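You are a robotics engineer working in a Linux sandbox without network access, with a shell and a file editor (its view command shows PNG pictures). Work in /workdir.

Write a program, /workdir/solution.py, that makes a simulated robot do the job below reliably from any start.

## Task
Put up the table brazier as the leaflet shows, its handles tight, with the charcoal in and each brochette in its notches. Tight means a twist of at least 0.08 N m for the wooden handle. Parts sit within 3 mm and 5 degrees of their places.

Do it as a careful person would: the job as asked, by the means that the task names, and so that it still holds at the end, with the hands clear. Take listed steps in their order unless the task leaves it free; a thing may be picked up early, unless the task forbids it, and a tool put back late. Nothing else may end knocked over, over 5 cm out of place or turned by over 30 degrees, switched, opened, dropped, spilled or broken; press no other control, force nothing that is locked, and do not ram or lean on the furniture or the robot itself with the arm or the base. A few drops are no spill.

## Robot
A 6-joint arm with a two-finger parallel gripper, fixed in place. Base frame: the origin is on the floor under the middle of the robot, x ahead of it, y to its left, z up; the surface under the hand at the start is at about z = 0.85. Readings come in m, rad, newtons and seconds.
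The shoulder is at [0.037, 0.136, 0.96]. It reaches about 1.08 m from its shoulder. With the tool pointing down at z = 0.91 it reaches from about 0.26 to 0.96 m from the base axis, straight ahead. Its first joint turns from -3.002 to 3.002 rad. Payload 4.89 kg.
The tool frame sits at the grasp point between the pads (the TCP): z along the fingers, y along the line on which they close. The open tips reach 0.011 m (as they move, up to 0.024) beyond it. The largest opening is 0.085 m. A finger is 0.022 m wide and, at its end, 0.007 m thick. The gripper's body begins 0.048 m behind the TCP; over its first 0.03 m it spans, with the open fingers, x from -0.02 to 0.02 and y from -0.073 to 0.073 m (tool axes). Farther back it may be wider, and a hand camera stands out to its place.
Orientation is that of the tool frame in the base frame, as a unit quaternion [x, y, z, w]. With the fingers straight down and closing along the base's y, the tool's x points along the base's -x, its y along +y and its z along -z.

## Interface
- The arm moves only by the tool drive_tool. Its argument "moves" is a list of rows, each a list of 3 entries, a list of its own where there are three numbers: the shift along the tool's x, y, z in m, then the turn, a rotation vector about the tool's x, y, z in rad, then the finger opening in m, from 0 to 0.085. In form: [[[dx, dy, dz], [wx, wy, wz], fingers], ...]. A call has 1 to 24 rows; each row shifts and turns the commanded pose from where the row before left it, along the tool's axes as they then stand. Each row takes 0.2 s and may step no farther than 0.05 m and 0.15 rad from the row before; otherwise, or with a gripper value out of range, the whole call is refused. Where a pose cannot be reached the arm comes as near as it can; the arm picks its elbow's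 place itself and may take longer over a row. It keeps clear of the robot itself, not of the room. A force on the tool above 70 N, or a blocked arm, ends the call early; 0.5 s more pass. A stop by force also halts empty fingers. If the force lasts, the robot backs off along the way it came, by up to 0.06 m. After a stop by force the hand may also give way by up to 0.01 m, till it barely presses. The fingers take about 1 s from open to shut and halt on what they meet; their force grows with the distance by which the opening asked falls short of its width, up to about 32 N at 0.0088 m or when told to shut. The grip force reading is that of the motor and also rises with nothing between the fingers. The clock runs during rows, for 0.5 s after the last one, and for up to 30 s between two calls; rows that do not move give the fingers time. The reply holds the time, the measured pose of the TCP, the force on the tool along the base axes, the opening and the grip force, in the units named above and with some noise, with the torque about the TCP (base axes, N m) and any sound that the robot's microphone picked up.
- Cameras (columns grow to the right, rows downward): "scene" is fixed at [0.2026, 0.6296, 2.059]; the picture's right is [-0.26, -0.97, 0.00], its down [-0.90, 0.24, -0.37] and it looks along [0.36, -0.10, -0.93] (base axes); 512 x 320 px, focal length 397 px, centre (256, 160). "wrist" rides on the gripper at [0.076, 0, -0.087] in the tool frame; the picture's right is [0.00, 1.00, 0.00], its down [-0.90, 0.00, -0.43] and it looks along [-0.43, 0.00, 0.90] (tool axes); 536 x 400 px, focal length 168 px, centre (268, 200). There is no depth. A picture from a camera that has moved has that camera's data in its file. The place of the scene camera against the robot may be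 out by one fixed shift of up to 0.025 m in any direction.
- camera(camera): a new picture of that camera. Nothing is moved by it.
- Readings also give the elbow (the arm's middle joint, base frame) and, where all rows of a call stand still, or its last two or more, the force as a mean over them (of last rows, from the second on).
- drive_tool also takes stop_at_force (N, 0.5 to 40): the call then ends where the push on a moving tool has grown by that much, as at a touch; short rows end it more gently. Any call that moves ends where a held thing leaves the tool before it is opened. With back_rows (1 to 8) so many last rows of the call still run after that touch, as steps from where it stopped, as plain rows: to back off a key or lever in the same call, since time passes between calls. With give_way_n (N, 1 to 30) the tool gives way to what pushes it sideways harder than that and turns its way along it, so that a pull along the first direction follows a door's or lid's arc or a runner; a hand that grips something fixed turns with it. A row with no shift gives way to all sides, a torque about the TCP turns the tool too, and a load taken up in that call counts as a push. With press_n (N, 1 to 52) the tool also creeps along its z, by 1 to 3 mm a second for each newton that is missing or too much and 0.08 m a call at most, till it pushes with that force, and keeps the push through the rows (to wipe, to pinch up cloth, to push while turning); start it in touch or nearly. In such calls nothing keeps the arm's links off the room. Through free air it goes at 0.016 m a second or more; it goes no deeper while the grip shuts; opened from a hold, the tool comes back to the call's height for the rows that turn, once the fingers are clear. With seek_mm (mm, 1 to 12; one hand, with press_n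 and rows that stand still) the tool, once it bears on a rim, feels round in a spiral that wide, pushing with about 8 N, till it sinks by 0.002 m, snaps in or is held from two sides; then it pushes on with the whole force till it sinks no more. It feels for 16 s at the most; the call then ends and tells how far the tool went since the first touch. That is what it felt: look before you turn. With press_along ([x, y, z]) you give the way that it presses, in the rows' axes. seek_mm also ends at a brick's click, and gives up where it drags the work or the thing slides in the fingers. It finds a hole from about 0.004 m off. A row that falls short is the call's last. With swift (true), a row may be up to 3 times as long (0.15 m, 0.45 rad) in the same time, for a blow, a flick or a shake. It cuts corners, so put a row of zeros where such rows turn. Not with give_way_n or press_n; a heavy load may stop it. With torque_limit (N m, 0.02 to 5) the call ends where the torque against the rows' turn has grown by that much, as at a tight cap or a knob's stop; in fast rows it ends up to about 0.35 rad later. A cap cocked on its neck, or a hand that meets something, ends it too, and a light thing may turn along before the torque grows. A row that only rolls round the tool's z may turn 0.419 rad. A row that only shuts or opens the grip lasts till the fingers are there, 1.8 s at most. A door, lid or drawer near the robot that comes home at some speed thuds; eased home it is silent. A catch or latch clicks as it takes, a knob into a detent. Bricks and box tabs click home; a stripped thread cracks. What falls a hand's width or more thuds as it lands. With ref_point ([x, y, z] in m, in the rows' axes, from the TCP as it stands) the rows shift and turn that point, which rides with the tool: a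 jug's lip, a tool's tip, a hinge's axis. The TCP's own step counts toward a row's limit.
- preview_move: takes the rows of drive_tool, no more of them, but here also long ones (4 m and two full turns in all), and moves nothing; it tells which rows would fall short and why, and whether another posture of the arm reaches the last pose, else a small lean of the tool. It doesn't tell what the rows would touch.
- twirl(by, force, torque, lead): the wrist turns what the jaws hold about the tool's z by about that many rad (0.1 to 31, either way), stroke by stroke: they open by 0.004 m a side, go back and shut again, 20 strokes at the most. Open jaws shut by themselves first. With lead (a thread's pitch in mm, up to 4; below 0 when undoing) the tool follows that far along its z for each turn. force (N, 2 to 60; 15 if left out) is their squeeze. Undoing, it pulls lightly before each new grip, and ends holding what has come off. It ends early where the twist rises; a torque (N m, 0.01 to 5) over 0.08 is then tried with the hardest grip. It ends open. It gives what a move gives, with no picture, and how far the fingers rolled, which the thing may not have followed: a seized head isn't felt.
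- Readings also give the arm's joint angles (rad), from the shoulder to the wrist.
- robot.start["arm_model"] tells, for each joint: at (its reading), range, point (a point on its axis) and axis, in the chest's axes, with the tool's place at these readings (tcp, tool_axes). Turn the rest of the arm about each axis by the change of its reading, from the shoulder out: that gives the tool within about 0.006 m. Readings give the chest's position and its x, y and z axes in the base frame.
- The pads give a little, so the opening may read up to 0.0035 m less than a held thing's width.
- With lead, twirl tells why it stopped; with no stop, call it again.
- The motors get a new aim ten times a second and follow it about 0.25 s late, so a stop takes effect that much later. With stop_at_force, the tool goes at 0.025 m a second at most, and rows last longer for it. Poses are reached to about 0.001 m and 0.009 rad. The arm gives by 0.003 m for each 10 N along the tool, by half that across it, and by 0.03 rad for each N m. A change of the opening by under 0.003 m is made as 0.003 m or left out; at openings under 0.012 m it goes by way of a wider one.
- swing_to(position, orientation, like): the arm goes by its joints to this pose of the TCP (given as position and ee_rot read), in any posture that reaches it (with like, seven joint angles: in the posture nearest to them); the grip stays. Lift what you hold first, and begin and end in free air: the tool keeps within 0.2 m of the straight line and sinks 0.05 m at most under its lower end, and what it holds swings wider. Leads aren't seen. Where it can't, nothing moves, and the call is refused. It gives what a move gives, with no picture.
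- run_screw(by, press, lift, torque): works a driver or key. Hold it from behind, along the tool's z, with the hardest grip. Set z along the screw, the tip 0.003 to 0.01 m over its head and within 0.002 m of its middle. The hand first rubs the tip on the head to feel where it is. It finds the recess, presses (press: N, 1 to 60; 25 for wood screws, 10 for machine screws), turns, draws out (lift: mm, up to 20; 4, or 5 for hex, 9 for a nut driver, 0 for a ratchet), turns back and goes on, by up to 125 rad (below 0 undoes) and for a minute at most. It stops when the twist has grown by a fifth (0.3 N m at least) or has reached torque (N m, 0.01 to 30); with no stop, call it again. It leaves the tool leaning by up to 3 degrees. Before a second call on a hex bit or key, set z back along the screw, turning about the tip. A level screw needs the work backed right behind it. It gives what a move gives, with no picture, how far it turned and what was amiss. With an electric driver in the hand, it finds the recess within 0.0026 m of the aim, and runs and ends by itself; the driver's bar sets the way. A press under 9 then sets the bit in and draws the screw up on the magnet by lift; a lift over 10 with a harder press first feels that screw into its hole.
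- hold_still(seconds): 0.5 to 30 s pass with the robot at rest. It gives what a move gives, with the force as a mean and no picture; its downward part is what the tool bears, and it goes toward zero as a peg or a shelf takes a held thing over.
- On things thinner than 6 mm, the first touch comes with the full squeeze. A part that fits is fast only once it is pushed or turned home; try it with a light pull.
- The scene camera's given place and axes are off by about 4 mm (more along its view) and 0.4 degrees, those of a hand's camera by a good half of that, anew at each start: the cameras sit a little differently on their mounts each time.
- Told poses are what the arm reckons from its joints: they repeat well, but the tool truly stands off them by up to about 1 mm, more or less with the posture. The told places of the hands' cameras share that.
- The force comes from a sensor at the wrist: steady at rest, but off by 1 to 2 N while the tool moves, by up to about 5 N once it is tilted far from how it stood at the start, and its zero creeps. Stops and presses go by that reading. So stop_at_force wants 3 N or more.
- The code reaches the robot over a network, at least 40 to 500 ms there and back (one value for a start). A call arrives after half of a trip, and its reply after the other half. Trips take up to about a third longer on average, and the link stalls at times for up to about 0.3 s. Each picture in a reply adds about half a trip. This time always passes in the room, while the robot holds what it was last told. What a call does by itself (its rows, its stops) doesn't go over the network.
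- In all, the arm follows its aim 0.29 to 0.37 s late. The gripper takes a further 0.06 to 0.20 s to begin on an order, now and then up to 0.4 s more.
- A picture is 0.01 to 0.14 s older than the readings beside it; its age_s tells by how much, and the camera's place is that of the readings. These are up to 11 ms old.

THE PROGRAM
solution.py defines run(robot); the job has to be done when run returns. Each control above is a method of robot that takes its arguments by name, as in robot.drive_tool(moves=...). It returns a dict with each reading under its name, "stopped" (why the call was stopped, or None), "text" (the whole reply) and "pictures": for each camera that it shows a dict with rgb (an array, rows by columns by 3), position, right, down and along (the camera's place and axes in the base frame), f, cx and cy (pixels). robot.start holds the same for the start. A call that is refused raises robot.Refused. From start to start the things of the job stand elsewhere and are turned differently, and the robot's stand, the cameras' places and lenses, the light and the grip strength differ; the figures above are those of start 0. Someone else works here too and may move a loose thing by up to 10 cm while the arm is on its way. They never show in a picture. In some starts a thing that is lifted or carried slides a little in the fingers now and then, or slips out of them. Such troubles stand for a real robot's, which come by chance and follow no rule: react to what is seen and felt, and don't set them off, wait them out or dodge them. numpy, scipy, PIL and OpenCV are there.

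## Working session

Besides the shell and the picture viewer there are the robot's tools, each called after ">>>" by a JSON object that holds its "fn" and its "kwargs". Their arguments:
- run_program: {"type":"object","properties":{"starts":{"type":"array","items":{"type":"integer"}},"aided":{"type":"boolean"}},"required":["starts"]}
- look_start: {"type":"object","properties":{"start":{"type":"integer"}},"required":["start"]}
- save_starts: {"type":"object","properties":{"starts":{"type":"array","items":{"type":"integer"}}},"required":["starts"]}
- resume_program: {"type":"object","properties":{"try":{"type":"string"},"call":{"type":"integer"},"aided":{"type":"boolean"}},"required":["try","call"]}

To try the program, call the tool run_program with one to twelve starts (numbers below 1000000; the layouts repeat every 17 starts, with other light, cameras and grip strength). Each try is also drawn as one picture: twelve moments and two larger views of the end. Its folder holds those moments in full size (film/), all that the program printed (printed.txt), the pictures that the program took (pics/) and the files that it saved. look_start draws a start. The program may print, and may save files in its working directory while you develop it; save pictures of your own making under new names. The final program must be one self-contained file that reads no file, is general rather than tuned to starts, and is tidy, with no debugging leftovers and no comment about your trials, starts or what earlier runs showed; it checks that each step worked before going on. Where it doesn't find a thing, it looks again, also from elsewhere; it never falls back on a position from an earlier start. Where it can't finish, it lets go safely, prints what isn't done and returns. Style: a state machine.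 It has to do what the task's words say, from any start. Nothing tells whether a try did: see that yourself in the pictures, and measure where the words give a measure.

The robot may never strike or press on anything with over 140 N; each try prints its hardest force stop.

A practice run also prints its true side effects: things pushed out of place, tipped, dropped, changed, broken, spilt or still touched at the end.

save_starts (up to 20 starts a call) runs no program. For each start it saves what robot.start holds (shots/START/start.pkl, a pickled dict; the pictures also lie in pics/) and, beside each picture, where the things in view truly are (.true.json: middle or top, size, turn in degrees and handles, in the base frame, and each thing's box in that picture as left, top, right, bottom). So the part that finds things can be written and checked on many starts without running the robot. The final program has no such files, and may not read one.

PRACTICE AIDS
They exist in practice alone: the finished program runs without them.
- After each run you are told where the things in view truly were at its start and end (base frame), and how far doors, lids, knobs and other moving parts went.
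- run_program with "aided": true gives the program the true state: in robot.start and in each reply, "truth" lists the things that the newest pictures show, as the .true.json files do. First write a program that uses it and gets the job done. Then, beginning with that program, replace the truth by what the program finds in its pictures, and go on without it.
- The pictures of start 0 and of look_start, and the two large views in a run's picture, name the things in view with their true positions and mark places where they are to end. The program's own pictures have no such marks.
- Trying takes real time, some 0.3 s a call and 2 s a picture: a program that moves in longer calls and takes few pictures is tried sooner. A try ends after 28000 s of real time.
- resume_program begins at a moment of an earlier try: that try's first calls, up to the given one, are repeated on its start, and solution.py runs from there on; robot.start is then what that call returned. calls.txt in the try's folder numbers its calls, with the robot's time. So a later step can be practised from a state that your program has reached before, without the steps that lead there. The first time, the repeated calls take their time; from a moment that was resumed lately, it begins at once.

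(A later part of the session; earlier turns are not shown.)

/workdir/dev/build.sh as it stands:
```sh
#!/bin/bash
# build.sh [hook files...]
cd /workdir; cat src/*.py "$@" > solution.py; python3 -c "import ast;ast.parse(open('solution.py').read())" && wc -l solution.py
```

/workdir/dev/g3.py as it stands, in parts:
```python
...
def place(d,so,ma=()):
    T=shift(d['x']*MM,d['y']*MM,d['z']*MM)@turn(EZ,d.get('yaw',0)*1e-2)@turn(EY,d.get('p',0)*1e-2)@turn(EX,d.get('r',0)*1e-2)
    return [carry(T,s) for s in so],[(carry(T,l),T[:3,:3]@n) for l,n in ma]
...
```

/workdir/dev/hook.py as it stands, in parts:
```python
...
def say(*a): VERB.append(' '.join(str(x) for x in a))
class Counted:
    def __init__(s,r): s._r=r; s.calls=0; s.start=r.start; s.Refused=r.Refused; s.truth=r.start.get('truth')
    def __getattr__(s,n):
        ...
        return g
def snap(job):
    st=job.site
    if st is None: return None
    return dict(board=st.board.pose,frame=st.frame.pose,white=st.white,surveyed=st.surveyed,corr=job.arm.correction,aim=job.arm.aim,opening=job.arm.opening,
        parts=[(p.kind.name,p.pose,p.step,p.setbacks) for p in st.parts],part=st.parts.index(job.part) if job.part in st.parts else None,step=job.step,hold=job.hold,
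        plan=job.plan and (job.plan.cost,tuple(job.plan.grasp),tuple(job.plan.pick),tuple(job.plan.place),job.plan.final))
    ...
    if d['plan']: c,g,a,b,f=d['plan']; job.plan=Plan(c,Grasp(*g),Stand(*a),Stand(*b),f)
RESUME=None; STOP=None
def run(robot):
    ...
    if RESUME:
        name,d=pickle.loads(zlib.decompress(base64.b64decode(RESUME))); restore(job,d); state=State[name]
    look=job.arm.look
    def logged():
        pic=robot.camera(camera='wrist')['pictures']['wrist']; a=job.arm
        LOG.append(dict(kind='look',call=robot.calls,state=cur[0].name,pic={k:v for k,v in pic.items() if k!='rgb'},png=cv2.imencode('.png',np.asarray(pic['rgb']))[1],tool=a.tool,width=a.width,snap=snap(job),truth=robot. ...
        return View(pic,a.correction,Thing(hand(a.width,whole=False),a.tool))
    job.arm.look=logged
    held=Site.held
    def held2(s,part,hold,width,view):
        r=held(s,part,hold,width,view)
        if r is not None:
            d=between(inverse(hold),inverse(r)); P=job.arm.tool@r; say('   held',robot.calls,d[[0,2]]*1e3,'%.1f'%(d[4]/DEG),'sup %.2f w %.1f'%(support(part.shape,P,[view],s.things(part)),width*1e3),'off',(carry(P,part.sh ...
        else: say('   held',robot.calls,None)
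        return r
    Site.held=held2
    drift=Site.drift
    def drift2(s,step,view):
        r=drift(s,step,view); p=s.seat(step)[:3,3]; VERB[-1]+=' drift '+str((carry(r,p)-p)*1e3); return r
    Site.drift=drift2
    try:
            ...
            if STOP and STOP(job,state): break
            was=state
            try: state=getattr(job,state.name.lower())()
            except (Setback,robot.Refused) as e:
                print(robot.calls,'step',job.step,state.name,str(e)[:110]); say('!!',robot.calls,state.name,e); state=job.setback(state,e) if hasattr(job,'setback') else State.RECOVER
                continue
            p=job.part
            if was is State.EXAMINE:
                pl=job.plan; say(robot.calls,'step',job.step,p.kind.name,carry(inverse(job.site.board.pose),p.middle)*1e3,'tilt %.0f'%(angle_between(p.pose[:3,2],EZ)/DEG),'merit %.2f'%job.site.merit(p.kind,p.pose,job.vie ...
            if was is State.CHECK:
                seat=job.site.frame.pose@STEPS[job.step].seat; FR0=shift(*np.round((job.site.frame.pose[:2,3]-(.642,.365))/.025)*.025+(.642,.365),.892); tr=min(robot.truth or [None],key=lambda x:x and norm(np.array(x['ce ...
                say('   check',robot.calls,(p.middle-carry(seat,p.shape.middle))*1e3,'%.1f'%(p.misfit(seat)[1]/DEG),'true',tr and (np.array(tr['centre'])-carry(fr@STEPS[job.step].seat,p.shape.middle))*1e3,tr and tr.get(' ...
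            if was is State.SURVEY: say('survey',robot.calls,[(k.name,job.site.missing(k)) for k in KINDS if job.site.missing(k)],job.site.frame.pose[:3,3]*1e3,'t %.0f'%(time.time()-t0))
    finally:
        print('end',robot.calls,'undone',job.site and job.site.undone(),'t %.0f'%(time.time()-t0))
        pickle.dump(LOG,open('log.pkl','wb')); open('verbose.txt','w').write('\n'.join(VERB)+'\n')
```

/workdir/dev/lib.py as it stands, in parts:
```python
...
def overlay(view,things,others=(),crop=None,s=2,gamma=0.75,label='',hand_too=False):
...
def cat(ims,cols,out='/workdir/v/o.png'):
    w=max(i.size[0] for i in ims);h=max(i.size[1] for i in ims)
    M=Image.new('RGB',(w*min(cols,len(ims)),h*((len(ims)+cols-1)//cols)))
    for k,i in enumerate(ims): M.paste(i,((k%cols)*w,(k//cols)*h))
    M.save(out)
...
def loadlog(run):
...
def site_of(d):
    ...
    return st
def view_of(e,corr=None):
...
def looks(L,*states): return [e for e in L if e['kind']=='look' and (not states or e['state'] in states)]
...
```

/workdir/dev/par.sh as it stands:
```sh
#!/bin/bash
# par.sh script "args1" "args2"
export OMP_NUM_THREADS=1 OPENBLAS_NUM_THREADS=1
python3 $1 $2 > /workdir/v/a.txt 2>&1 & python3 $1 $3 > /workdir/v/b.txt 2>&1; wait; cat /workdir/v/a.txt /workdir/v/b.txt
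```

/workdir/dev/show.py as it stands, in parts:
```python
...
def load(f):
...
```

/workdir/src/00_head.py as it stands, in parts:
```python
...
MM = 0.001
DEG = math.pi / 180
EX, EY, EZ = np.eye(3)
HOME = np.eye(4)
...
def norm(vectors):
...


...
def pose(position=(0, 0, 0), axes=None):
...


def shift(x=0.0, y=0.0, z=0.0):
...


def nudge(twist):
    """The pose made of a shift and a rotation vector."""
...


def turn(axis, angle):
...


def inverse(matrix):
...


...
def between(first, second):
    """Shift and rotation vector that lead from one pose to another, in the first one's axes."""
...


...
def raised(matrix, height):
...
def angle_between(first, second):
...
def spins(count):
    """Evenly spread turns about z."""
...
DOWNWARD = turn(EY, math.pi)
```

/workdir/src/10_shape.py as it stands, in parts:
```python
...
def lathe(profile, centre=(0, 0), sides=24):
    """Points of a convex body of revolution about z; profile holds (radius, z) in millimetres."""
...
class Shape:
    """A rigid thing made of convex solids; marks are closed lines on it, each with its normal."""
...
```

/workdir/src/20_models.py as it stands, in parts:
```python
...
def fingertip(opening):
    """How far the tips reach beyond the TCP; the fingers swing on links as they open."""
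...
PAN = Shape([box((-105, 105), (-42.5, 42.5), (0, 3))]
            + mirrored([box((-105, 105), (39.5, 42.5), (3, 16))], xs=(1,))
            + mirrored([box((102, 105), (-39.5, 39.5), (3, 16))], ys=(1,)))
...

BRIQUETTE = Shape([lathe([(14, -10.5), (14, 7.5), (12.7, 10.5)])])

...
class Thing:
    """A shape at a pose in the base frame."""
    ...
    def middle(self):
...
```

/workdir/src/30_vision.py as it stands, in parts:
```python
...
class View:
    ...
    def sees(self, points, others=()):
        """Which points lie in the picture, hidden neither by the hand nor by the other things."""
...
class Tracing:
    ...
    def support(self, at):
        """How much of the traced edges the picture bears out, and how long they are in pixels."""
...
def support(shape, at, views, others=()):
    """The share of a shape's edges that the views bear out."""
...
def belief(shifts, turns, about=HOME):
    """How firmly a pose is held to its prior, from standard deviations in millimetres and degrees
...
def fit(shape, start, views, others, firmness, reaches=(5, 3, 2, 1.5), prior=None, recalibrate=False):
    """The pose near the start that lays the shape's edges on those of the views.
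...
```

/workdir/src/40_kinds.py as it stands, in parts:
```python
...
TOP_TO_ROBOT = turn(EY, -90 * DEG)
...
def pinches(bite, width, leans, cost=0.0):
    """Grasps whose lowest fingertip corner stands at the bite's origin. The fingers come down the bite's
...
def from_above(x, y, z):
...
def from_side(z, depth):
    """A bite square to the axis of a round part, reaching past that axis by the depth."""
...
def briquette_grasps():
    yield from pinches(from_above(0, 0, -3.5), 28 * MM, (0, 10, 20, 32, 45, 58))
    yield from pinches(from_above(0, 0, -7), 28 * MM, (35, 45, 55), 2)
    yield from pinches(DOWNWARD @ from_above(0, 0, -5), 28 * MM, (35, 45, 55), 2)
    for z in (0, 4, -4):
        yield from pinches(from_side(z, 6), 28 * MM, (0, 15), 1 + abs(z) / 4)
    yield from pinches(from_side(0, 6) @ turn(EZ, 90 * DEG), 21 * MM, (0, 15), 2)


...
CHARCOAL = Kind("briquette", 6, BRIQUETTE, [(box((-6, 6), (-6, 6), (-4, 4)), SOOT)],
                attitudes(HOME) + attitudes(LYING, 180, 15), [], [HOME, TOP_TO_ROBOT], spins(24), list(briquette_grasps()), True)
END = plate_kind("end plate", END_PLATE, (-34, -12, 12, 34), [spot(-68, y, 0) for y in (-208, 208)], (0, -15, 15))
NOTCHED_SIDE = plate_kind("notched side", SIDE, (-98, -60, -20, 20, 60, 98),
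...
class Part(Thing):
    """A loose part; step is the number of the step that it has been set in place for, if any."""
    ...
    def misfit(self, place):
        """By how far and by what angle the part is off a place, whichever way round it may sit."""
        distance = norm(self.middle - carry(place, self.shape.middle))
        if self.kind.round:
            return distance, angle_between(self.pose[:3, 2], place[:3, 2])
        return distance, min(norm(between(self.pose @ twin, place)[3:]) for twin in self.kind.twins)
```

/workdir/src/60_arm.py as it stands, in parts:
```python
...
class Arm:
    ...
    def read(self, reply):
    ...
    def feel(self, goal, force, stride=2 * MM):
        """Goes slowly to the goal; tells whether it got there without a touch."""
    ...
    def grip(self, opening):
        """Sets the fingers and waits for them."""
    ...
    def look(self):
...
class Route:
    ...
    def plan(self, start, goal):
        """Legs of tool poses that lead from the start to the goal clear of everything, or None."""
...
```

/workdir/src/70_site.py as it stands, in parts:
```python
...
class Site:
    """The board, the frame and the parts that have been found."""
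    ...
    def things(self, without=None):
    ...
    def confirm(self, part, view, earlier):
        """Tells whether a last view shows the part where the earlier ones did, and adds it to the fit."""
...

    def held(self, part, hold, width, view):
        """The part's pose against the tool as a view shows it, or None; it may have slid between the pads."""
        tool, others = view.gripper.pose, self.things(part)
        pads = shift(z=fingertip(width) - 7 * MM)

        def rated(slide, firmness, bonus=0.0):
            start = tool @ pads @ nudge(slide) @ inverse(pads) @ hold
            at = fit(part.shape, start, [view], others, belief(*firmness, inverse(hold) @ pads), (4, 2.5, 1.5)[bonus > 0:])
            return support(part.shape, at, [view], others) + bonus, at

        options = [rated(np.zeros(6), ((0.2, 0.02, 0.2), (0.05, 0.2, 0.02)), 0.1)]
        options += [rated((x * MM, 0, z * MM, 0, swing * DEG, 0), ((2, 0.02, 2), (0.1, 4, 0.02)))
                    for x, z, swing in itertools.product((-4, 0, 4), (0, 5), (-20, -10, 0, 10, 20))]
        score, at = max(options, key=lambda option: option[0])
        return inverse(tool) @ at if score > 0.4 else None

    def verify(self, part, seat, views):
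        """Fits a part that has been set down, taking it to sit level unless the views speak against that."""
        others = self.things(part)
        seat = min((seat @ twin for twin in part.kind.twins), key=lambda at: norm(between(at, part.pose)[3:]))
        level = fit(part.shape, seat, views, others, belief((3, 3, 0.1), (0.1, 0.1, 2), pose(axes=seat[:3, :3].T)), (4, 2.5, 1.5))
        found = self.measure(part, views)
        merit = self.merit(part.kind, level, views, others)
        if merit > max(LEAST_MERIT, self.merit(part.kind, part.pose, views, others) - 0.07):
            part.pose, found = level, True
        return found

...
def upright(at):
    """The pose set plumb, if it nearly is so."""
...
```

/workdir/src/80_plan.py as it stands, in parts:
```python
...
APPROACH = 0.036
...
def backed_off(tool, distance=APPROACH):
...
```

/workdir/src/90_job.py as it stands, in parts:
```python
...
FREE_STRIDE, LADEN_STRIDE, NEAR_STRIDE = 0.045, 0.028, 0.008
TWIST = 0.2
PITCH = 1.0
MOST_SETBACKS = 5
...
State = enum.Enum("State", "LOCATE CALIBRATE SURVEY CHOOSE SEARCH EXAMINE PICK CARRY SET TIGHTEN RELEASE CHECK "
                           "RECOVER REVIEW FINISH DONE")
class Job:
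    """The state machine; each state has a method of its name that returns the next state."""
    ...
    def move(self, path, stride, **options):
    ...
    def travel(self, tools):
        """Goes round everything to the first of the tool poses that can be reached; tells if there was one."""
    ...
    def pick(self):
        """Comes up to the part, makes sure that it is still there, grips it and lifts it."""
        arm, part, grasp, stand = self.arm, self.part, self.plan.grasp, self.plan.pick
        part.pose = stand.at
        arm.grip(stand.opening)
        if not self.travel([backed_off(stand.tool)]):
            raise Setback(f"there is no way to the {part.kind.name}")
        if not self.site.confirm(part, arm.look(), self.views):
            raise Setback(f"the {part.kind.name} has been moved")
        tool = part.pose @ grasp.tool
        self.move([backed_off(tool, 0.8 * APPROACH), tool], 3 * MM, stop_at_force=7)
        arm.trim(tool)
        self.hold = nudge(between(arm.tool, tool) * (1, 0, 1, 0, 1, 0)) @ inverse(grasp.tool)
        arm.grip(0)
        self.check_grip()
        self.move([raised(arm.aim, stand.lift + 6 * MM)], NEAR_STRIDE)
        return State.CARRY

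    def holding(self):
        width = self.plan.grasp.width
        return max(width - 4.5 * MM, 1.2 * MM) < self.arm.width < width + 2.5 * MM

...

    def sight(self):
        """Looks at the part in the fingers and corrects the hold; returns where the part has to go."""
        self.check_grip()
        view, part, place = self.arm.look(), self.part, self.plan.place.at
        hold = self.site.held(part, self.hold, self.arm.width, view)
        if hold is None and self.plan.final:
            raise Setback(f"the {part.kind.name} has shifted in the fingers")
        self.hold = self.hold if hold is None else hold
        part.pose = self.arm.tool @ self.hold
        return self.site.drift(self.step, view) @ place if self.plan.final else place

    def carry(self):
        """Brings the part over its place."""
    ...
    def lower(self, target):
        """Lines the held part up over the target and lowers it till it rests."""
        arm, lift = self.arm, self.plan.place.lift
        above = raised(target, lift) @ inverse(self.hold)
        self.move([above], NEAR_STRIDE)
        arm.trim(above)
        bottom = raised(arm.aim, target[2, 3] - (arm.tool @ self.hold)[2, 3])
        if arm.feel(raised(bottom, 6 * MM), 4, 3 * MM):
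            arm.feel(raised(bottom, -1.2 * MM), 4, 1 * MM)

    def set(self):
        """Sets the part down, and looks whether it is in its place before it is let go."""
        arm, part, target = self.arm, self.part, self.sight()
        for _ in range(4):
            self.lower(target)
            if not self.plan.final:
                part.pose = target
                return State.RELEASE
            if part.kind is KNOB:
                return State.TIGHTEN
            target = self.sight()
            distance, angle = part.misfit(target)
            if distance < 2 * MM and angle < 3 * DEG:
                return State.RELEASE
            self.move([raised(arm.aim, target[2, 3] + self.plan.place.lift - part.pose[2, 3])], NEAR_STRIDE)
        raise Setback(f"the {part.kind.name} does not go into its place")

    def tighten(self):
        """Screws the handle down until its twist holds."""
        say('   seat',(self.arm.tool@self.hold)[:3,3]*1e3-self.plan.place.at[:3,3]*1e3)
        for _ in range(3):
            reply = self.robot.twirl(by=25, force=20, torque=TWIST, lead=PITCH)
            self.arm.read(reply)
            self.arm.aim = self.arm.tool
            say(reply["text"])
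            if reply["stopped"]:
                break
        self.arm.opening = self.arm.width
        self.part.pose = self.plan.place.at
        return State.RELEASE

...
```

View /workdir/v/o1.png

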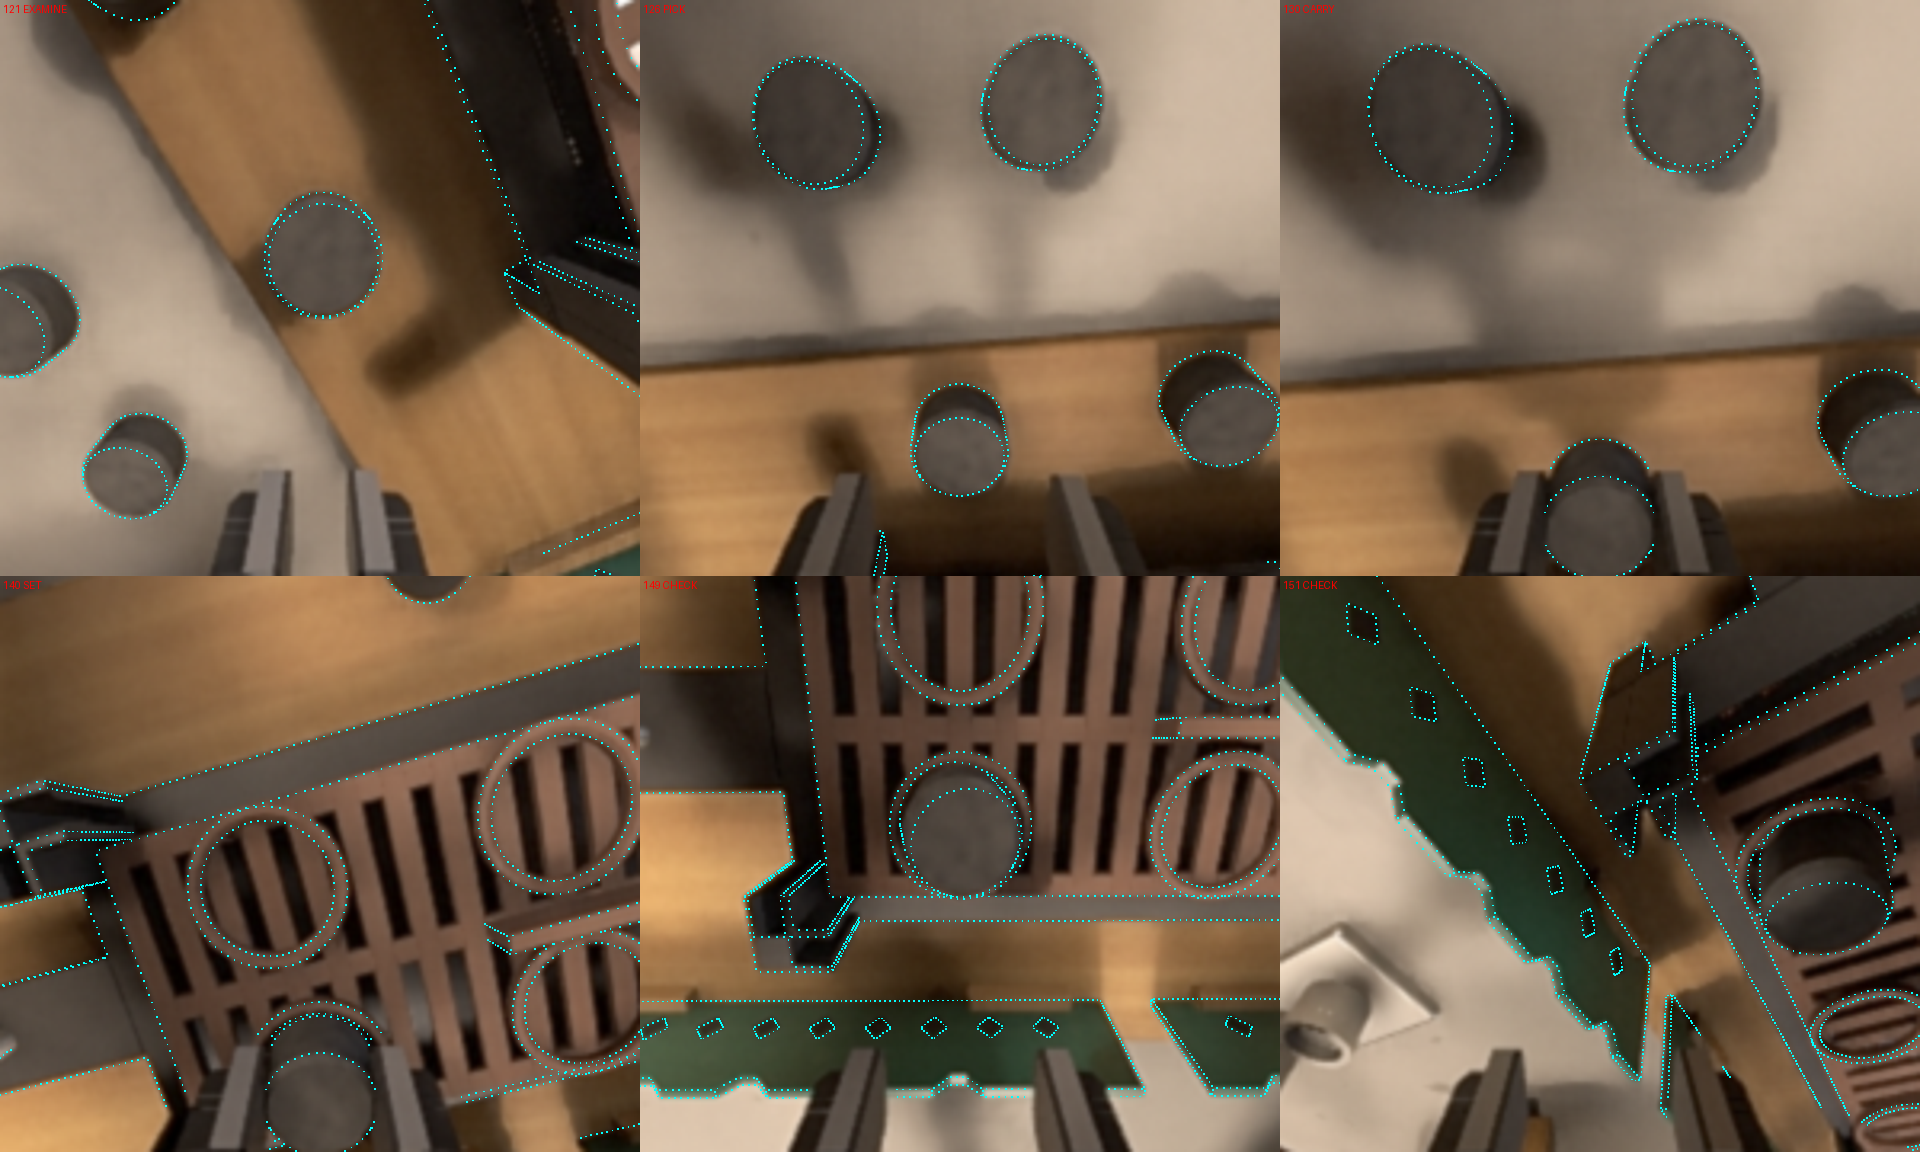

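```bash
cd /workdir && python3 - <<'E'
exec(open('/workdir/dev/lib.py').read())
ims=[]
L=loadlog('014_start8'); E={e['call']:e for e in looks(L)}
ims.append(overlay(view_of(E[130]),[],crop=(228,190,308,270),s=7,gamma=.5))
ims.append(overlay(view_of(E[130]),[],crop=(345,175,425,255),s=7,gamma=.5))
ims.append(overlay(view_of(E[126]),[],crop=(228,170,308,250),s=7,gamma=.5))
L=loadlog('014_start0'); E={e['call']:e for e in looks(L)}
e=E[51]; P=Thing(PAN,e['tool']@e['snap']['hold'])
ims.append(overlay(view_of(e),[P],crop=(250,0,390,140),s=4,gamma=.6))
ims.append(overlay(view_of(e),[P],crop=(396,0,536,140),s=4,gamma=.6))
c=min(E,key=lambda c:abs(c-183)); ims.append(overlay(view_of(E[c]),[],crop=(178,80,358,260),s=3.1,gamma=.6))
cat(ims,3)
E
```

```text
(no output)
```

View /workdir/v/o.png

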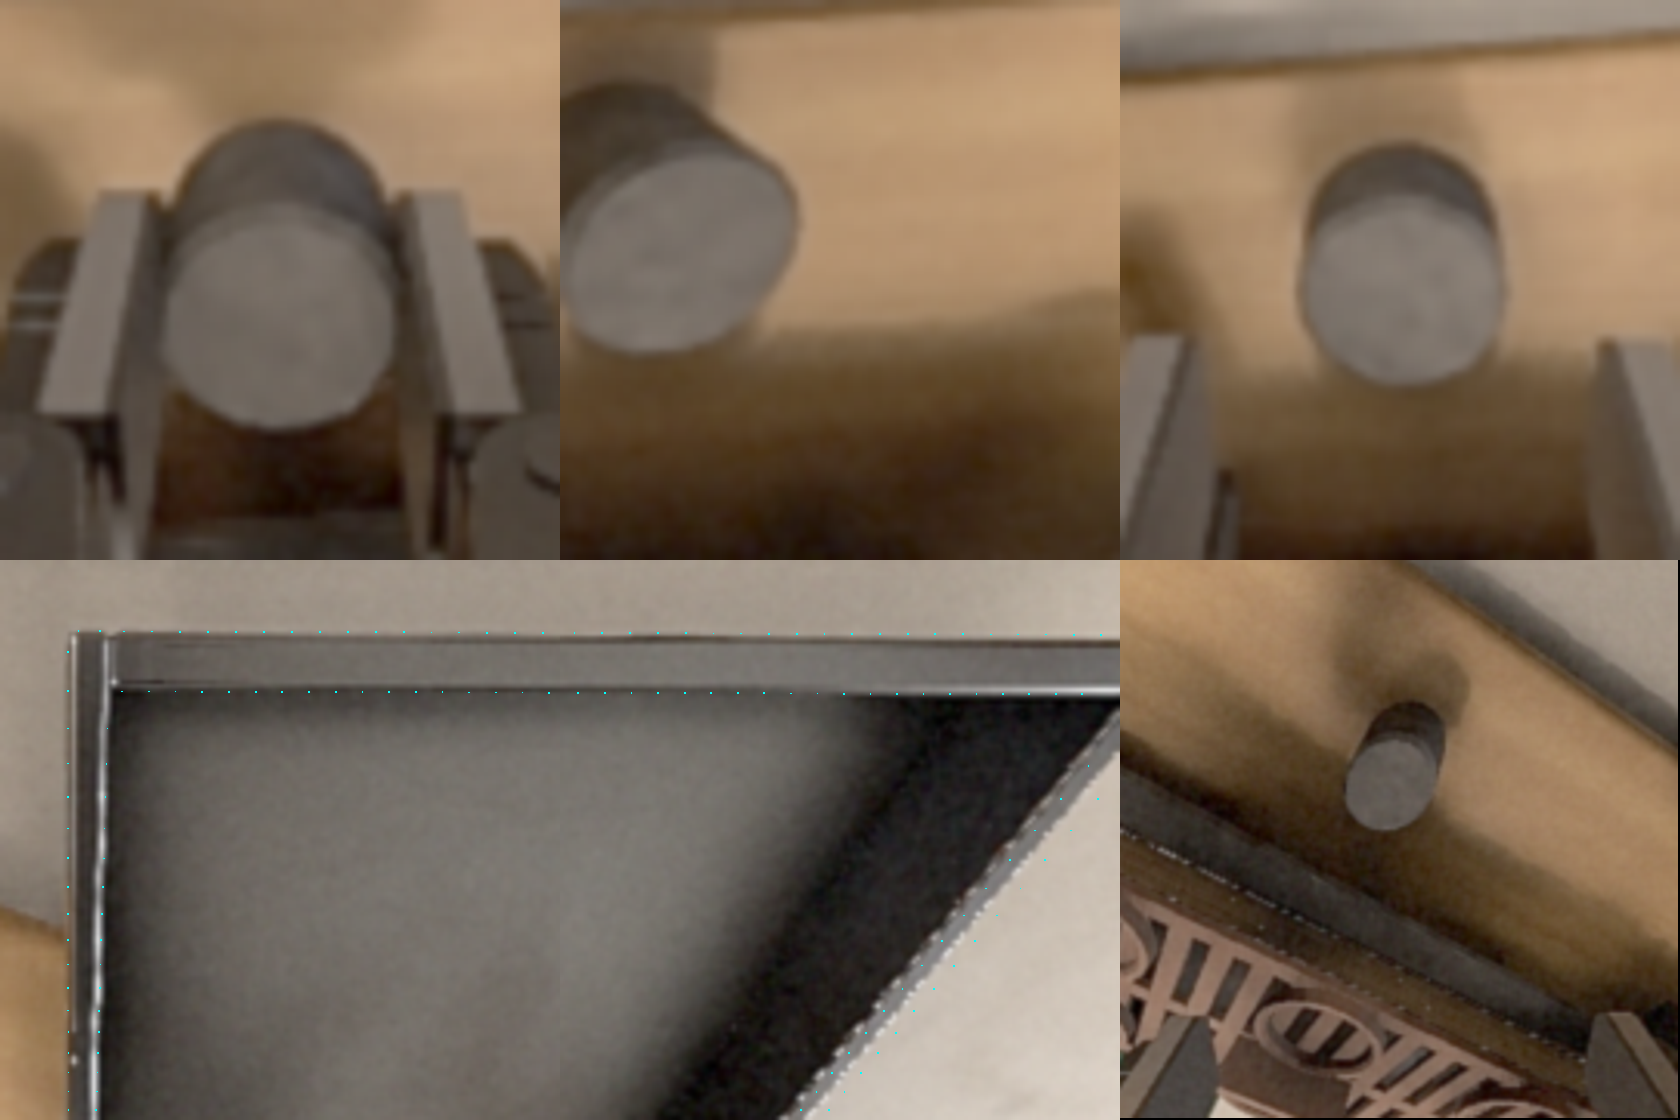

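```bash
cd /workdir && cat > dev/g4.py <<'E'
exec(open('/workdir/dev/lib.py').read())
cv2.setNumThreads(1)
data=[]
for run,last in (('014_start8',127),('014_start0',165),('014_start3',112)):
    L=loadlog(run); es=[e for e in looks(L,'EXAMINE','PICK','SET','CHECK','CARRY') if e['call']<=last]; st=site_of(es[-1]['snap']); vs=[view_of(e) for e in es]
    for p in st.parts:
        if p.kind is CHARCOAL and p.pose[2,2]>.95:
            v=sorted([v for v,e in zip(vs,es) if v.sees(p.middle[None],st.things(p))[0] and e['snap']['hold'] is None],key=lambda v:norm(v.eye-p.middle))[:5]
            if len(v)>=3: data.append((upright(p.pose),v,st.things(p)))
print(len(data))
def score(prof):
    sh=Shape([lathe(prof)]); tot=[]; zs=[]
    for at,v,o in data:
        a=fit(sh,at,v,o,belief(3,0.01),(2.5,1.5)); tot.append(support(sh,a,v,o)); zs.append(a[2,3])
    return np.mean(tot)
def prof(R,dr,dz,br,bz): return [(R-br,-10.5),(R,-10.5+bz),(R,10.5-dz),(R-dr,10.5)]
for a in eval(sys.argv[1]): print(a,'%.3f'%score(prof(*a)),flush=True)
E
dev/par.sh dev/g4.py "[(14,1.3,3,0,0),(14,0,0,0,0),(14,1,1,0,0),(14,1,2,0,0),(14,1.5,1.5,0,0),(14,2,2,0,0),(13.7,1,1.5,0,0),(14.3,1.5,2,0,0)]" "[(14,1,1,1,1),(14,1.5,1.5,1.5,1.5),(14,1,2,1,2),(14,2,2,2,2),(14,1.3,3,1.3,3),(14,0.7,1.5,0.7,1.5),(14,0,0,1.5,1.5),(14,0.7,2,0,0)]"
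```

```text
16
(14, 1.3, 3, 0, 0) 0.749
(14, 0, 0, 0, 0) 0.672
(14, 1, 1, 0, 0) 0.695
(14, 1, 2, 0, 0) 0.727
(14, 1.5, 1.5, 0, 0) 0.733
(14, 2, 2, 0, 0) 0.748
(13.7, 1, 1.5, 0, 0) 0.778
(14.3, 1.5, 2, 0, 0) 0.645
16
(14, 1, 1, 1, 1) 0.760
(14, 1.5, 1.5, 1.5, 1.5) 0.817
(14, 1, 2, 1, 2) 0.803
(14, 2, 2, 2, 2) 0.793
(14, 1.3, 3, 1.3, 3) 0.789
(14, 0.7, 1.5, 0.7, 1.5) 0.767
(14, 0, 0, 1.5, 1.5) 0.759
(14, 0.7, 2, 0, 0) 0.699
```

```bash
cd /workdir && dev/par.sh dev/g4.py "[(14,1.5,2,1.5,2),(14,1.3,2,1.3,2),(13.8,1.3,2,1.3,2),(13.8,1.3,1.5,1.3,1.5),(13.6,1,1.5,1,1.5),(13.8,1.5,2.5,1.5,2.5)]" "[(13.8,1.5,2,1.5,2),(13.8,1.3,2,0.6,1),(13.8,1.3,2,2,2),(13.8,1.3,2,1.3,1),(13.8,1.3,2,1.3,3),(13.8,1.3,2,0,0)]"
```

```text
16
(14, 1.5, 2, 1.5, 2) 0.826
(14, 1.3, 2, 1.3, 2) 0.824
(13.8, 1.3, 2, 1.3, 2) 0.805
(13.8, 1.3, 1.5, 1.3, 1.5) 0.819
(13.6, 1, 1.5, 1, 1.5) 0.786
(13.8, 1.5, 2.5, 1.5, 2.5) 0.758
16
(13.8, 1.5, 2, 1.5, 2) 0.796
(13.8, 1.3, 2, 0.6, 1) 0.815
(13.8, 1.3, 2, 2, 2) 0.795
(13.8, 1.3, 2, 1.3, 1) 0.819
(13.8, 1.3, 2, 1.3, 3) 0.779
(13.8, 1.3, 2, 0, 0) 0.784
```

```bash
cd /workdir && cat > dev/res.py <<'E'
# res.py run call -> dev/resume.py ; prints the call to resume from (first state at or after call)
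import pickle,sys,zlib,base64,glob
L=pickle.load(open(f'/workdir/runs/{sys.argv[1]}/log.pkl','rb'))
c=int(sys.argv[2]); want=sys.argv[3] if len(sys.argv)>3 else None
e=next(e for e in L if e['kind']=='state' and e['call']>=c and want in (None,e['state']))
open('/workdir/dev/resume.py','w').write('\nRESUME=%r\nCALL0=%d\n'%(base64.b64encode(zlib.compress(pickle.dumps((e['state'],e['snap'])))).decode(),e['call']))
print(e['call'],e['state'],e['snap']['step'])
E
python3 - <<'E'
p='/workdir/src/20_models.py'; s=open(p).read()
s=s.replace("lathe([(14, -10.5), (14, 7.5), (12.7, 10.5)])","lathe([(12.6, -10.5), (14, -8.7), (14, 8.7), (12.6, 10.5)])")
open(p,'w').write(s)
p='/workdir/src/40_kinds.py'; s=open(p).read()
s=s.replace("[HOME, TOP_TO_ROBOT], spins(24), list(briquette_grasps())","[HOME, TOP_TO_ROBOT],\n                spins(24) + [spin @ DOWNWARD for spin in spins(24)], list(briquette_grasps())")
s=s.replace('''    yield from pinches(DOWNWARD @ from_above(0, 0, -5), 28 * MM, (35, 45, 55), 2)
''','')
s=s.replace('''    for z in (0, 4, -4):
        yield from pinches(from_side(z, 6), 28 * MM, (0, 15), 1 + abs(z) / 4)''','''    for z in (0, 4):
        yield from pinches(from_side(z, 6), 28 * MM, (0, 15), 1 + z / 4)''')
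s=s.replace('''            return distance, angle_between(self.pose[:3, 2], place[:3, 2])''','''            return distance, min(angle_between((self.pose @ twin)[:3, 2], place[:3, 2]) for twin in self.kind.twins)''')
open(p,'w').write(s)
p='/workdir/dev/hook.py'; s=open(p).read()
s=s.replace("RESUME=None; STOP=None","RESUME=None; STOP=None; CALL0=0").replace("s.calls=0;","s.calls=CALL0;")
s=s.replace("'sup %.2f w %.1f'%(support(part.shape,P,[view],s.things(part)),width*1e3)","'sup %.2f w %.1f f %.0f'%(support(part.shape,P,[view],s.things(part)),width*1e3,job.arm.reply['finger_force'])")
open(p,'w').write(s)
E
cat > dev/e8.py <<'E'

def pick(self):
    arm, part, grasp, stand = self.arm, self.part, self.plan.grasp, self.plan.pick
    part.pose = stand.at; arm.grip(stand.opening); self.travel([backed_off(stand.tool)])
    for w in (30,27.4,26.6,25.2):
        arm.grip(0.04); arm.grip(w*MM); say('air',w,arm.width,arm.reply['finger_force'])
    arm.grip(stand.opening)
    self.site.confirm(part, arm.look(), self.views); tool = part.pose @ grasp.tool
    self.move([backed_off(tool, 0.8 * APPROACH), tool], 3 * MM, stop_at_force=7)
    for w in (29,28,27.5,27,26.5,26,25,24,23,22,21,20,18):
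        arm.grip(w*MM); say(w,arm.width,arm.reply['finger_force'],arm.reply['text'][-90:] if w in (26,18) else ''); arm.grip(0.04)
    return State.DONE
Job.pick=pick
E
python3 dev/res.py 014_start0 155 CHOOSE; dev/build.sh dev/hook.py dev/resume.py dev/e8.py; sed -n 154,156p runs/014_start0/calls.txt
```

```text
155 CHOOSE 1
1765 solution.py
154 369.4 s drive_tool
155 369.4 s camera
156 373.1 s drive_tool
```

>>> {"fn": "resume_program", "kwargs": {"try": "014_start0", "call": 154, "aided": true}}

```text
start 0: the program ran to its end; ended at 454 s after 45 calls; force stops 0; side effects: none; picture: runs/015_start0/film.png
truly, at the start (base frame, m): brazier frame middle [0.642, 0.365, 0.898], turned -90.0 degrees; ash pan middle [0.581, 0.821, 0.87], turned -162.0 degrees; fire grate middle [0.642, 0.665, 0.873], turned 0.0 degrees; charcoal briquette middle [0.528, 0.518, 0.872], turned 165.0 degrees; charcoal briquette middle [0.504, 0.455, 0.86], turned -61.0 degrees; charcoal briquette middle [0.462, 0.309, 0.86], turned 17.0 degrees; charcoal briquette middle [0.494, 0.256, 0.86], turned -150.0 degrees; charcoal briquette middle [0.557, 0.348, 0.872], turned 170.0 degrees; charcoal briquette middle [0.447, 0.36, 0.86], turned 160.0 degrees; end plate middle [0.574, 0.572, 0.892], turned 0.0 degrees; notched side middle [0.743, 0.485, 0.892], turned -90.0 degrees; end plate middle [0.574, 0.156, 0.892], turned 0.0 degrees; notched side middle [0.743, 0.245, 0.892], turned -90.0 degrees; kefta brochette middle [0.665, 0.113, 0.878], turned -90.0 degrees; chicken brochette middle [0.665, 0.035, 0.878], turned -90.0 degrees; pepper brochette middle [0.665, -0.043, 0.878], turned -90.0 degrees
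truly, at the end (base frame, m): brazier frame middle [0.642, 0.365, 0.898], turned -90.0 degrees; ash pan middle [0.642, 0.365, 0.9], turned -90.0 degrees; fire grate middle [0.642, 0.365, 0.919], turned 90.0 degrees; charcoal briquette middle [0.528, 0.518, 0.872], turned 165.0 degrees; charcoal briquette middle [0.504, 0.455, 0.86], turned -61.0 degrees; charcoal briquette middle [0.462, 0.309, 0.86], turned 17.0 degrees; charcoal briquette middle [0.494, 0.256, 0.86], turned -150.0 degrees; charcoal briquette middle [0.557, 0.348, 0.872], turned 170.0 degrees; charcoal briquette middle [0.447, 0.36, 0.86], turned 160.0 degrees; end plate middle [0.574, 0.572, 0.892], turned 0.0 degrees; notched side middle [0.743, 0.485, 0.892], turned -90.0 degrees; end plate middle [0.574, 0.156, 0.892], turned 0.0 degrees; notched side middle [0.743, 0.245, 0.892], turned -90.0 degrees; kefta brochette middle [0.665, 0.113, 0.878], turned -90.0 degrees; chicken brochette middle [0.665, 0.035, 0.878], turned -90.0 degrees; pepper brochette middle [0.665, -0.043, 0.878], turned -90.0 degrees
end 200 undone [2, 3, 4, 5, 6, 7, 8, 9, 10, 11, 12, 13, 14, 15, 16, 17, 18, 19] t 96
```

```bash
cd /workdir && cat runs/015_start0/verbose.txt; python3 - <<'E'
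import pickle,glob
for s in (0,3,8):
    d=pickle.load(open(f'/workdir/shots/{s}/start.pkl','rb')); print(s,[k for k in d if k not in ('pictures','arm_model','text','truth')]) if s==0 else 0; print([l for l in d['text'].split('\n') if 'grip' in l.lower()][:2])
E
```

```text
160 step 2 briquette [-85.2 -17.2  11.1] tilt 0 merit 0.81 plan 0.3 lean 0 final 1 t 13
air 30 0.0299 0.0
air 27.4 0.0268 0.1
air 26.6 0.0268 0.0
air 25.2 0.0247 0.0
29 0.0289 0.1 
28 0.0281 0.1 
27.5 0.0281 0.0 
27 0.0276 1.2 
26.5 0.0273 1.9 
26 0.0273 2.7 on: [0.0001, -0.0, 0.9598]
chest axes: [[1.0, 0.0, 0.0], [0.0, 1.0, 0.0], [0.0, 0.0, 1.0]]
25 0.0268 4.8 
24 0.0268 5.5 
23 0.0265 8.0 
22 0.026 11.5 
21 0.026 15.2 
20 0.0255 17.0 
18 0.0244 18.7 on: [0.0001, -0.0, 0.9598]
chest axes: [[1.0, 0.0, 0.0], [0.0, 1.0, 0.0], [0.0, 0.0, 1.0]]
0 ['stopped', 't', 'position', 'ee_rot', 'ft_force', 'wrist_torque', 'width', 'finger_force', 'joint angles', 'elbow', 'chest position', 'chest axes']
[]
[]
[]
```

```bash
cd /workdir && python3 - <<'E'
p='/workdir/src/70_site.py'; s=open(p).read()
a=s.index("    def held(self"); b=s.index("    def verify(")
s=s[:a]+'''    def held(self, part, hold, width, view):
        """The part's pose against the tool as a view shows it, or None. It may droop where its weight
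        hangs beside the pads; a slide between them is believed only if it fits clearly better."""
        tool, others = view.gripper.pose, self.things(part)
        pads = shift(z=fingertip(width) - 7 * MM) @ turn(EY, math.atan2(-tool[2, 0], -tool[2, 2]))
        droop = 0.05 + 25 * abs(carry(hold, part.shape.middle)[1])

        def rated(slide, shifts, swing):
            start = tool @ pads @ nudge(slide) @ inverse(pads) @ hold
            firmness = belief((shifts, 0.02, shifts), (droop, swing, 0.02), inverse(hold) @ pads)
            at = fit(part.shape, start, [view], others, firmness, (6, 4, 2.5, 1.5))
            return support(part.shape, at, [view], others), inverse(tool) @ at

        steady = rated(np.zeros(6), 0.15, 0.1)
        slid = [rated((x * MM, 0, z * MM, 0, swing * DEG, 0), 2, 3)
                for x, z, swing in itertools.product((-4, 0, 4), (0, 5), (-20, -10, 0, 10, 20))]
        score, hold = max([(steady[0] + 0.12, steady[1]), *slid], key=lambda option: option[0])
        return hold if score > 0.45 else None

'''+s[b:]
open(p,'w').write(s)
p='/workdir/src/90_job.py'; s=open(p).read()
s=s.replace("        arm.grip(0)\n","        arm.grip(grasp.width - CHARCOAL_SQUEEZE if part.kind is CHARCOAL else 0)\n")
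s=s.replace("max(width - 4.5 * MM, 1.2 * MM) <","max(width - 4.5 * MM, self.arm.opening + 1.2 * MM) <")
s=s.replace("TWIST = 0.2\n","CHARCOAL_SQUEEZE = 4.5 * MM\nTWIST = 0.2\n")
open(p,'w').write(s)
E
cat > dev/t16.py <<'E'
# replay in-hand fits from the nominal hold: t16.py run:from-to ...
exec(open('/workdir/dev/lib.py').read())
cv2.setNumThreads(1); np.set_printoptions(precision=1)
for a in sys.argv[1:]:
    run,rng=a.split(':'); lo,hi=map(int,rng.split('-')); L=loadlog(run); hold=None
    for e in L:
        d=e['snap']
        if not lo<=e['call']<=hi or not d: continue
        if e['kind']=='state':
            if e['state']=='CARRY' and hold is None: hold=d['hold']
            if d['hold'] is None: hold=None
            continue
        if hold is None or d['hold'] is None: continue
        st=site_of(d); p=st.parts[d['part']]; v=view_of(e); sc=[]; o=support
        def support(*a): r=o(*a); sc.append(r); return r
        t=time.time(); h=st.held(p,hold,e['width'],v); support=o
        off=shift(*np.round((d['frame'][:2,3]-(.642,.365))/.025)*.025+(.642,.365),.892)[:3,3]-d['frame'][:3,3]
        if h is None: print(run,e['call'],p.kind.name,'None H0 %.2f H1 %.2f'%(sc[0],max(sc[1:]))); continue
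        P=e['tool']@h; m=carry(P,p.shape.middle)+off; tr=min(e['truth'] or [dict(centre=m,tilt=-1)],key=lambda x:norm(x['centre']-m)); dd=between(inverse(hold),inverse(h)); hold=h
        print(run[4:],e['call'],p.kind.name[:5],'H0 %.2f H1 %.2f'%(sc[0],max(sc[1:])),dd[[0,2]]*1e3,dd[3:5]/DEG,'err',(m-tr['centre'])*1e3,'tilt %.0f/%d'%(angle_between(P[:3,2],EZ)/DEG,tr['tilt']),'%.1fs'%(time.time()-t))
E
dev/par.sh dev/t16.py "014_start0:0-160 014_start3:0-110" "014_start8:0-150 011_start0:0-80"
```

```text
start0 51 ash p H0 0.86 H1 0.86 [ 0.  -0.1] [-0.9 -0. ] err [-0.4 -0.1 -1. ] tilt 1/1 1.8s
start0 54 ash p H0 0.32 H1 0.62 [-1.5 -7.7] [ 0.6 -0.5] err [ 0.   0.5 -2.3] tilt 1/3 2.2s
start0 59 ash p H0 0.37 H1 0.69 [-3.2  2.1] [ 2.3 13.2] err [ 0.3  2.1 -1.4] tilt 13/12 1.8s
start0 63 ash p H0 0.38 H1 0.74 [-0.3 -8.5] [-1.6  6.9] err [-1.5  6.8 -6.1] tilt 9/11 2.1s
start0 68 ash p H0 0.29 H1 0.56 [-1.4 -8.1] [  2.4 -10.9] err [-1.  -9.5  5.5] tilt 12/0 2.0s
start0 73 ash p H0 0.41 H1 0.57 [4.5 2.1] [ 0.4 -9.6] err [-1.3 -2.7 -5.5] tilt 4/0 1.7s
start0 76 ash p H0 0.56 H1 0.60 [ 0.4 -0.1] [0.3 0.1] err [ -1.9  -0.8 -13.4] tilt 4/5 2.3s
start0 79 ash p H0 0.51 H1 0.64 [-0.8  3.7] [-0.1  3.6] err [-2.1  2.1 -9.6] tilt 3/4 1.8s
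start0 95 ash p H0 0.62 H1 0.85 [-4.2  0.8] [0.2 1. ] err [-1.4  0.2 -1. ] tilt 0/1 1.9s
start0 98 ash p H0 0.55 H1 0.58 [ 0.3 -0.1] [ 0.5 -0.1] err [ 0.5  0.2 -1.3] tilt 1/1 2.2s
start0 102 ash p H0 0.69 H1 0.69 [ 0.1 -0. ] [ 0.2 -0.1] err [ 0.5 -0.2 -0.9] tilt 1/1 1.9s
start0 141 grate H0 0.74 H1 0.73 [ 0.1 -0. ] [-0.  -0.1] err [-0.5  0.  -0.6] tilt 0/0 2.8s
start0 145 grate H0 0.66 H1 0.66 [ 0.3 -0.1] [0. 0.] err [0.2 0.2 0.3] tilt 0/0 3.5s
start0 149 grate H0 0.62 H1 0.62 [ 0. -0.] [ 0. -0.] err [ 0.4  0.6 -0.1] tilt 0/0 3.2s
start3 51 ash p H0 0.54 H1 0.63 [-0.4  0.1] [-0.1  0.3] err [ 0.6 -0.1 -2. ] tilt 1/0 1.9s
start3 55 ash p H0 0.59 H1 0.67 [ 0.7 -0.3] [1.  0.1] err [ 0.   1.1 -1.6] tilt 1/1 2.1s
start3 59 ash p H0 0.72 H1 0.77 [-0.1  0. ] [-0.2  0.1] err [0.  0.3 1.2] tilt 1/0 1.8s
start3 66 ash p H0 0.68 H1 0.72 [-0.3  0.1] [0.1 0.1] err [-0.5  0.4 -1.8] tilt 1/0 1.9s
start3 73 ash p H0 0.64 H1 0.66 [ 0. -0.] [0.3 0.1] err [ 0.1  0.8 -1.6] tilt 2/0 1.9s
start3 92 grate H0 0.50 H1 0.57 [-0.   0.1] [ 0. -0.] err [ 0.2 -1.2  0.2] tilt 0/0 2.7s
start3 96 grate H0 0.35 H1 0.65 [-0.7 -3.7] [0.  0.7] err [-0.4 -0.   0.2] tilt 1/0 3.3s
start3 100 grate H0 0.70 H1 0.70 [0.1 0.1] [ 0. -0.] err [ 0.3 -0.1 -0. ] tilt 0/0 2.9s
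start8 53 ash p H0 0.35 H1 0.57 [1.  8.4] [ 4.3 11.9] err [0.6 0.5 5.1] tilt 12/5 2.0s
start8 56 ash p H0 0.40 H1 0.59 [  3.  -11.3] [ 0.3 -9.3] err [-1.8 -0.5 -0.8] tilt 6/6 2.2s
start8 76 ash p H0 0.73 H1 0.79 [-0.1 -0.1] [1.9 0. ] err [ 0.1 -0.3 -0.4] tilt 2/2 1.8s
start8 79 ash p H0 0.69 H1 0.75 [ 0.2 -0. ] [-0. -0.] err [0.1 0.6 0.1] tilt 2/2 2.2s
start8 84 ash p H0 0.72 H1 0.74 [0.1 0. ] [-0.3 -0. ] err [ 0.8  0.7 -0.4] tilt 1/1 2.1s
start8 102 grate H0 0.77 H1 0.78 [-0.  -0.1] [0. 0.] err [0.1 0.1 0.4] tilt 0/0 2.3s
start8 106 grate H0 0.59 H1 0.59 [-0.  0.] [ 0. -0.] err [ 0.9 -0.2  0.3] tilt 0/0 2.0s
start8 112 grate H0 0.66 H1 0.66 [0.1 0. ] [0. 0.] err [-0.  -0.2  0.1] tilt 0/0 2.3s
start8 130 briqu H0 0.64 H1 0.75 [-0.1 -0.1] [-0.  0.] err [0.  0.6 1.1] tilt 0/0 1.0s
start8 134 briqu H0 0.54 H1 0.63 [-0.1 -0.1] [ 0. -0.] err [ 0.2 -0.1  1.1] tilt 9/9 1.1s
start8 140 briqu H0 0.52 H1 0.71 [-0.8  1.3] [ 0.  -6.2] err [-2.5  0.7  3.5] tilt 15/9 1.1s
start8 145 briqu H0 0.63 H1 0.73 [0.1 0.1] [0. 0.] err [-2.5  0.8  2.9] tilt 15/9 1.1s
start0 51 ash p H0 0.83 H1 0.87 [-0.4  0.2] [-0.2 -0.1] err [-0.2  0.7 -1. ] tilt 1/1 1.9s
start0 54 ash p H0 0.68 H1 0.72 [-0.1  0.1] [ 0.2 -0.1] err [ 0.1 -0.4  0.4] tilt 0/1 2.2s
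start0 57 ash p H0 0.46 H1 0.65 [-3.5  0.6] [-0.2 10.5] err [0.2 0.8 0.1] tilt 11/11 2.0s
start0 62 ash p H0 0.70 H1 0.72 [ 0.  -0.1] [-0.8  0.1] err [ 0.5  0.  -0.5] tilt 2/2 1.8s
start0 67 ash p H0 0.70 H1 0.70 [ 0.1 -0. ] [1.3 0.1] err [0.1 0.7 0.1] tilt 2/1 2.4s
```

```bash
cd /workdir && python3 - <<'E'
p='/workdir/src/70_site.py'; s=open(p).read()
a=s.index("    def held(self"); b=s.index("    def verify(")
s=s[:a]+'''    def held(self, part, hold, width, view, ground=None):
        """The part's pose against the tool as a view shows it, or None. It may droop where its weight hangs
        beside the pads. It may have sunk or swung between them, or been pushed level by the ground pose."""
        tool, others = view.gripper.pose, self.things(part)
        pads = shift(z=fingertip(width) - 7 * MM) @ turn(EY, math.atan2(-tool[2, 0], -tool[2, 2]))
        grasp = inverse(hold) @ pads
        droop = 0.05 + 25 * abs(carry(hold, part.shape.middle)[1])
        guesses = [(0.12, (0, 0, 0), (0.3, 0.3, 0.1))] + [(0.07, (0, z * MM, 0), (0.4, 3, 0.3)) for z in (3, 7)]
        guesses += [(-0.002 * abs(swing), (x * MM, z * MM, swing * DEG), (2, 2, 3))
                    for x, z, swing in itertools.product((-3, 3), (0, 5), (-20, -10, 0, 10, 20))]
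        if ground is not None:
            guesses.append((0.12, (0, *between(tool @ pads, ground @ grasp)[[2, 4]]), (1, 0.3, 0.1)))
        best = 0.45, None
        for trust, (x, z, swing), (loose_x, loose_z, loose_swing) in guesses:
            start = tool @ pads @ nudge((x, 0, z, 0, swing, 0)) @ inverse(grasp)
            firmness = belief((loose_x, 0.02, loose_z), (droop, loose_swing, 0.02), grasp)
            at = fit(part.shape, start, [view], others, firmness, (6, 4, 2.5, 1.5))
            best = max(best, (support(part.shape, at, [view], others) + trust, inverse(tool) @ at), key=lambda item: item[0])
        return best[1]

'''+s[b:]
open(p,'w').write(s)
p='/workdir/src/90_job.py'; s=open(p).read()
s=s.replace("def sight(self):","def sight(self, ground=None):").replace("self.arm.width, view)\n        if hold is None and","self.arm.width, view, ground)\n        if hold is None and")
s=s.replace("""            target = self.sight()
            distance""","""            target = self.sight(target)
            distance""")
s=s.replace("arm.feel(raised(bottom, -1.2 * MM), 4, 1 * MM)","arm.feel(raised(bottom, -1.5 * MM), 4, 1 * MM)")
s=s.replace("for _ in range(4):\n            self.lower","for _ in range(3):\n            self.lower")
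open(p,'w').write(s)
p='/workdir/dev/hook.py'; s=open(p).read()
s=s.replace("def held2(s,part,hold,width,view):\n        r=held(s,part,hold,width,view)","def held2(s,part,hold,width,view,ground=None):\n        r=held(s,part,hold,width,view,ground)")
s=s.replace("tr=min(robot.truth or [None],key=lambda x:x and norm(np.array(x['centre'])-p.middle))","tr=truth_near(robot,p)")
s=s.replace("def snap(job):","""def truth_near(robot,p):
    c=[x for x in robot.truth or [] if p.kind.name in x['name'] and norm(np.array(x['centre'])-p.middle)<0.025]
    return min(c,key=lambda x:norm(np.array(x['centre'])-p.middle),default=None)
def snap(job):""")
s=s.replace("""'off',(carry(P,part.shape.middle)-carry(job.plan.place.at,part.shape.middle))*1e3)""","""'off',(carry(P,part.shape.middle)-carry(job.plan.place.at,part.shape.middle))*1e3,err(Part(part.kind,P)))""")
s=s.replace("    held=Site.held\n","""    held=Site.held
    def err(p):
        tr=truth_near(robot,p); f=job.site.frame.pose[:3,3]; off=np.r_[np.round((f[:2]-(.642,.365))/.025)*.025+(.642,.365),.892]-f
        return '' if tr is None else 'err %s t%s'%((p.middle+off-tr['centre'])*1e3,tr['tilt'])
""")
s=s.replace("VERB[-1]+=' drift '+str((carry(r,p)-p)*1e3)","VERB[-1]+=(' drift '+str((carry(r,p)-p)*1e3))*int(norm(carry(r,p)-p)>0.0007)")
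s=s.replace("'t %.0f'%(time.time()-t0))\n            if was is State.CHECK","err(p),'t %.0f'%(time.time()-t0))\n            if was is State.CHECK")
open(p,'w').write(s)
E
dev/build.sh dev/hook.py
```

```text
1760 solution.py
```

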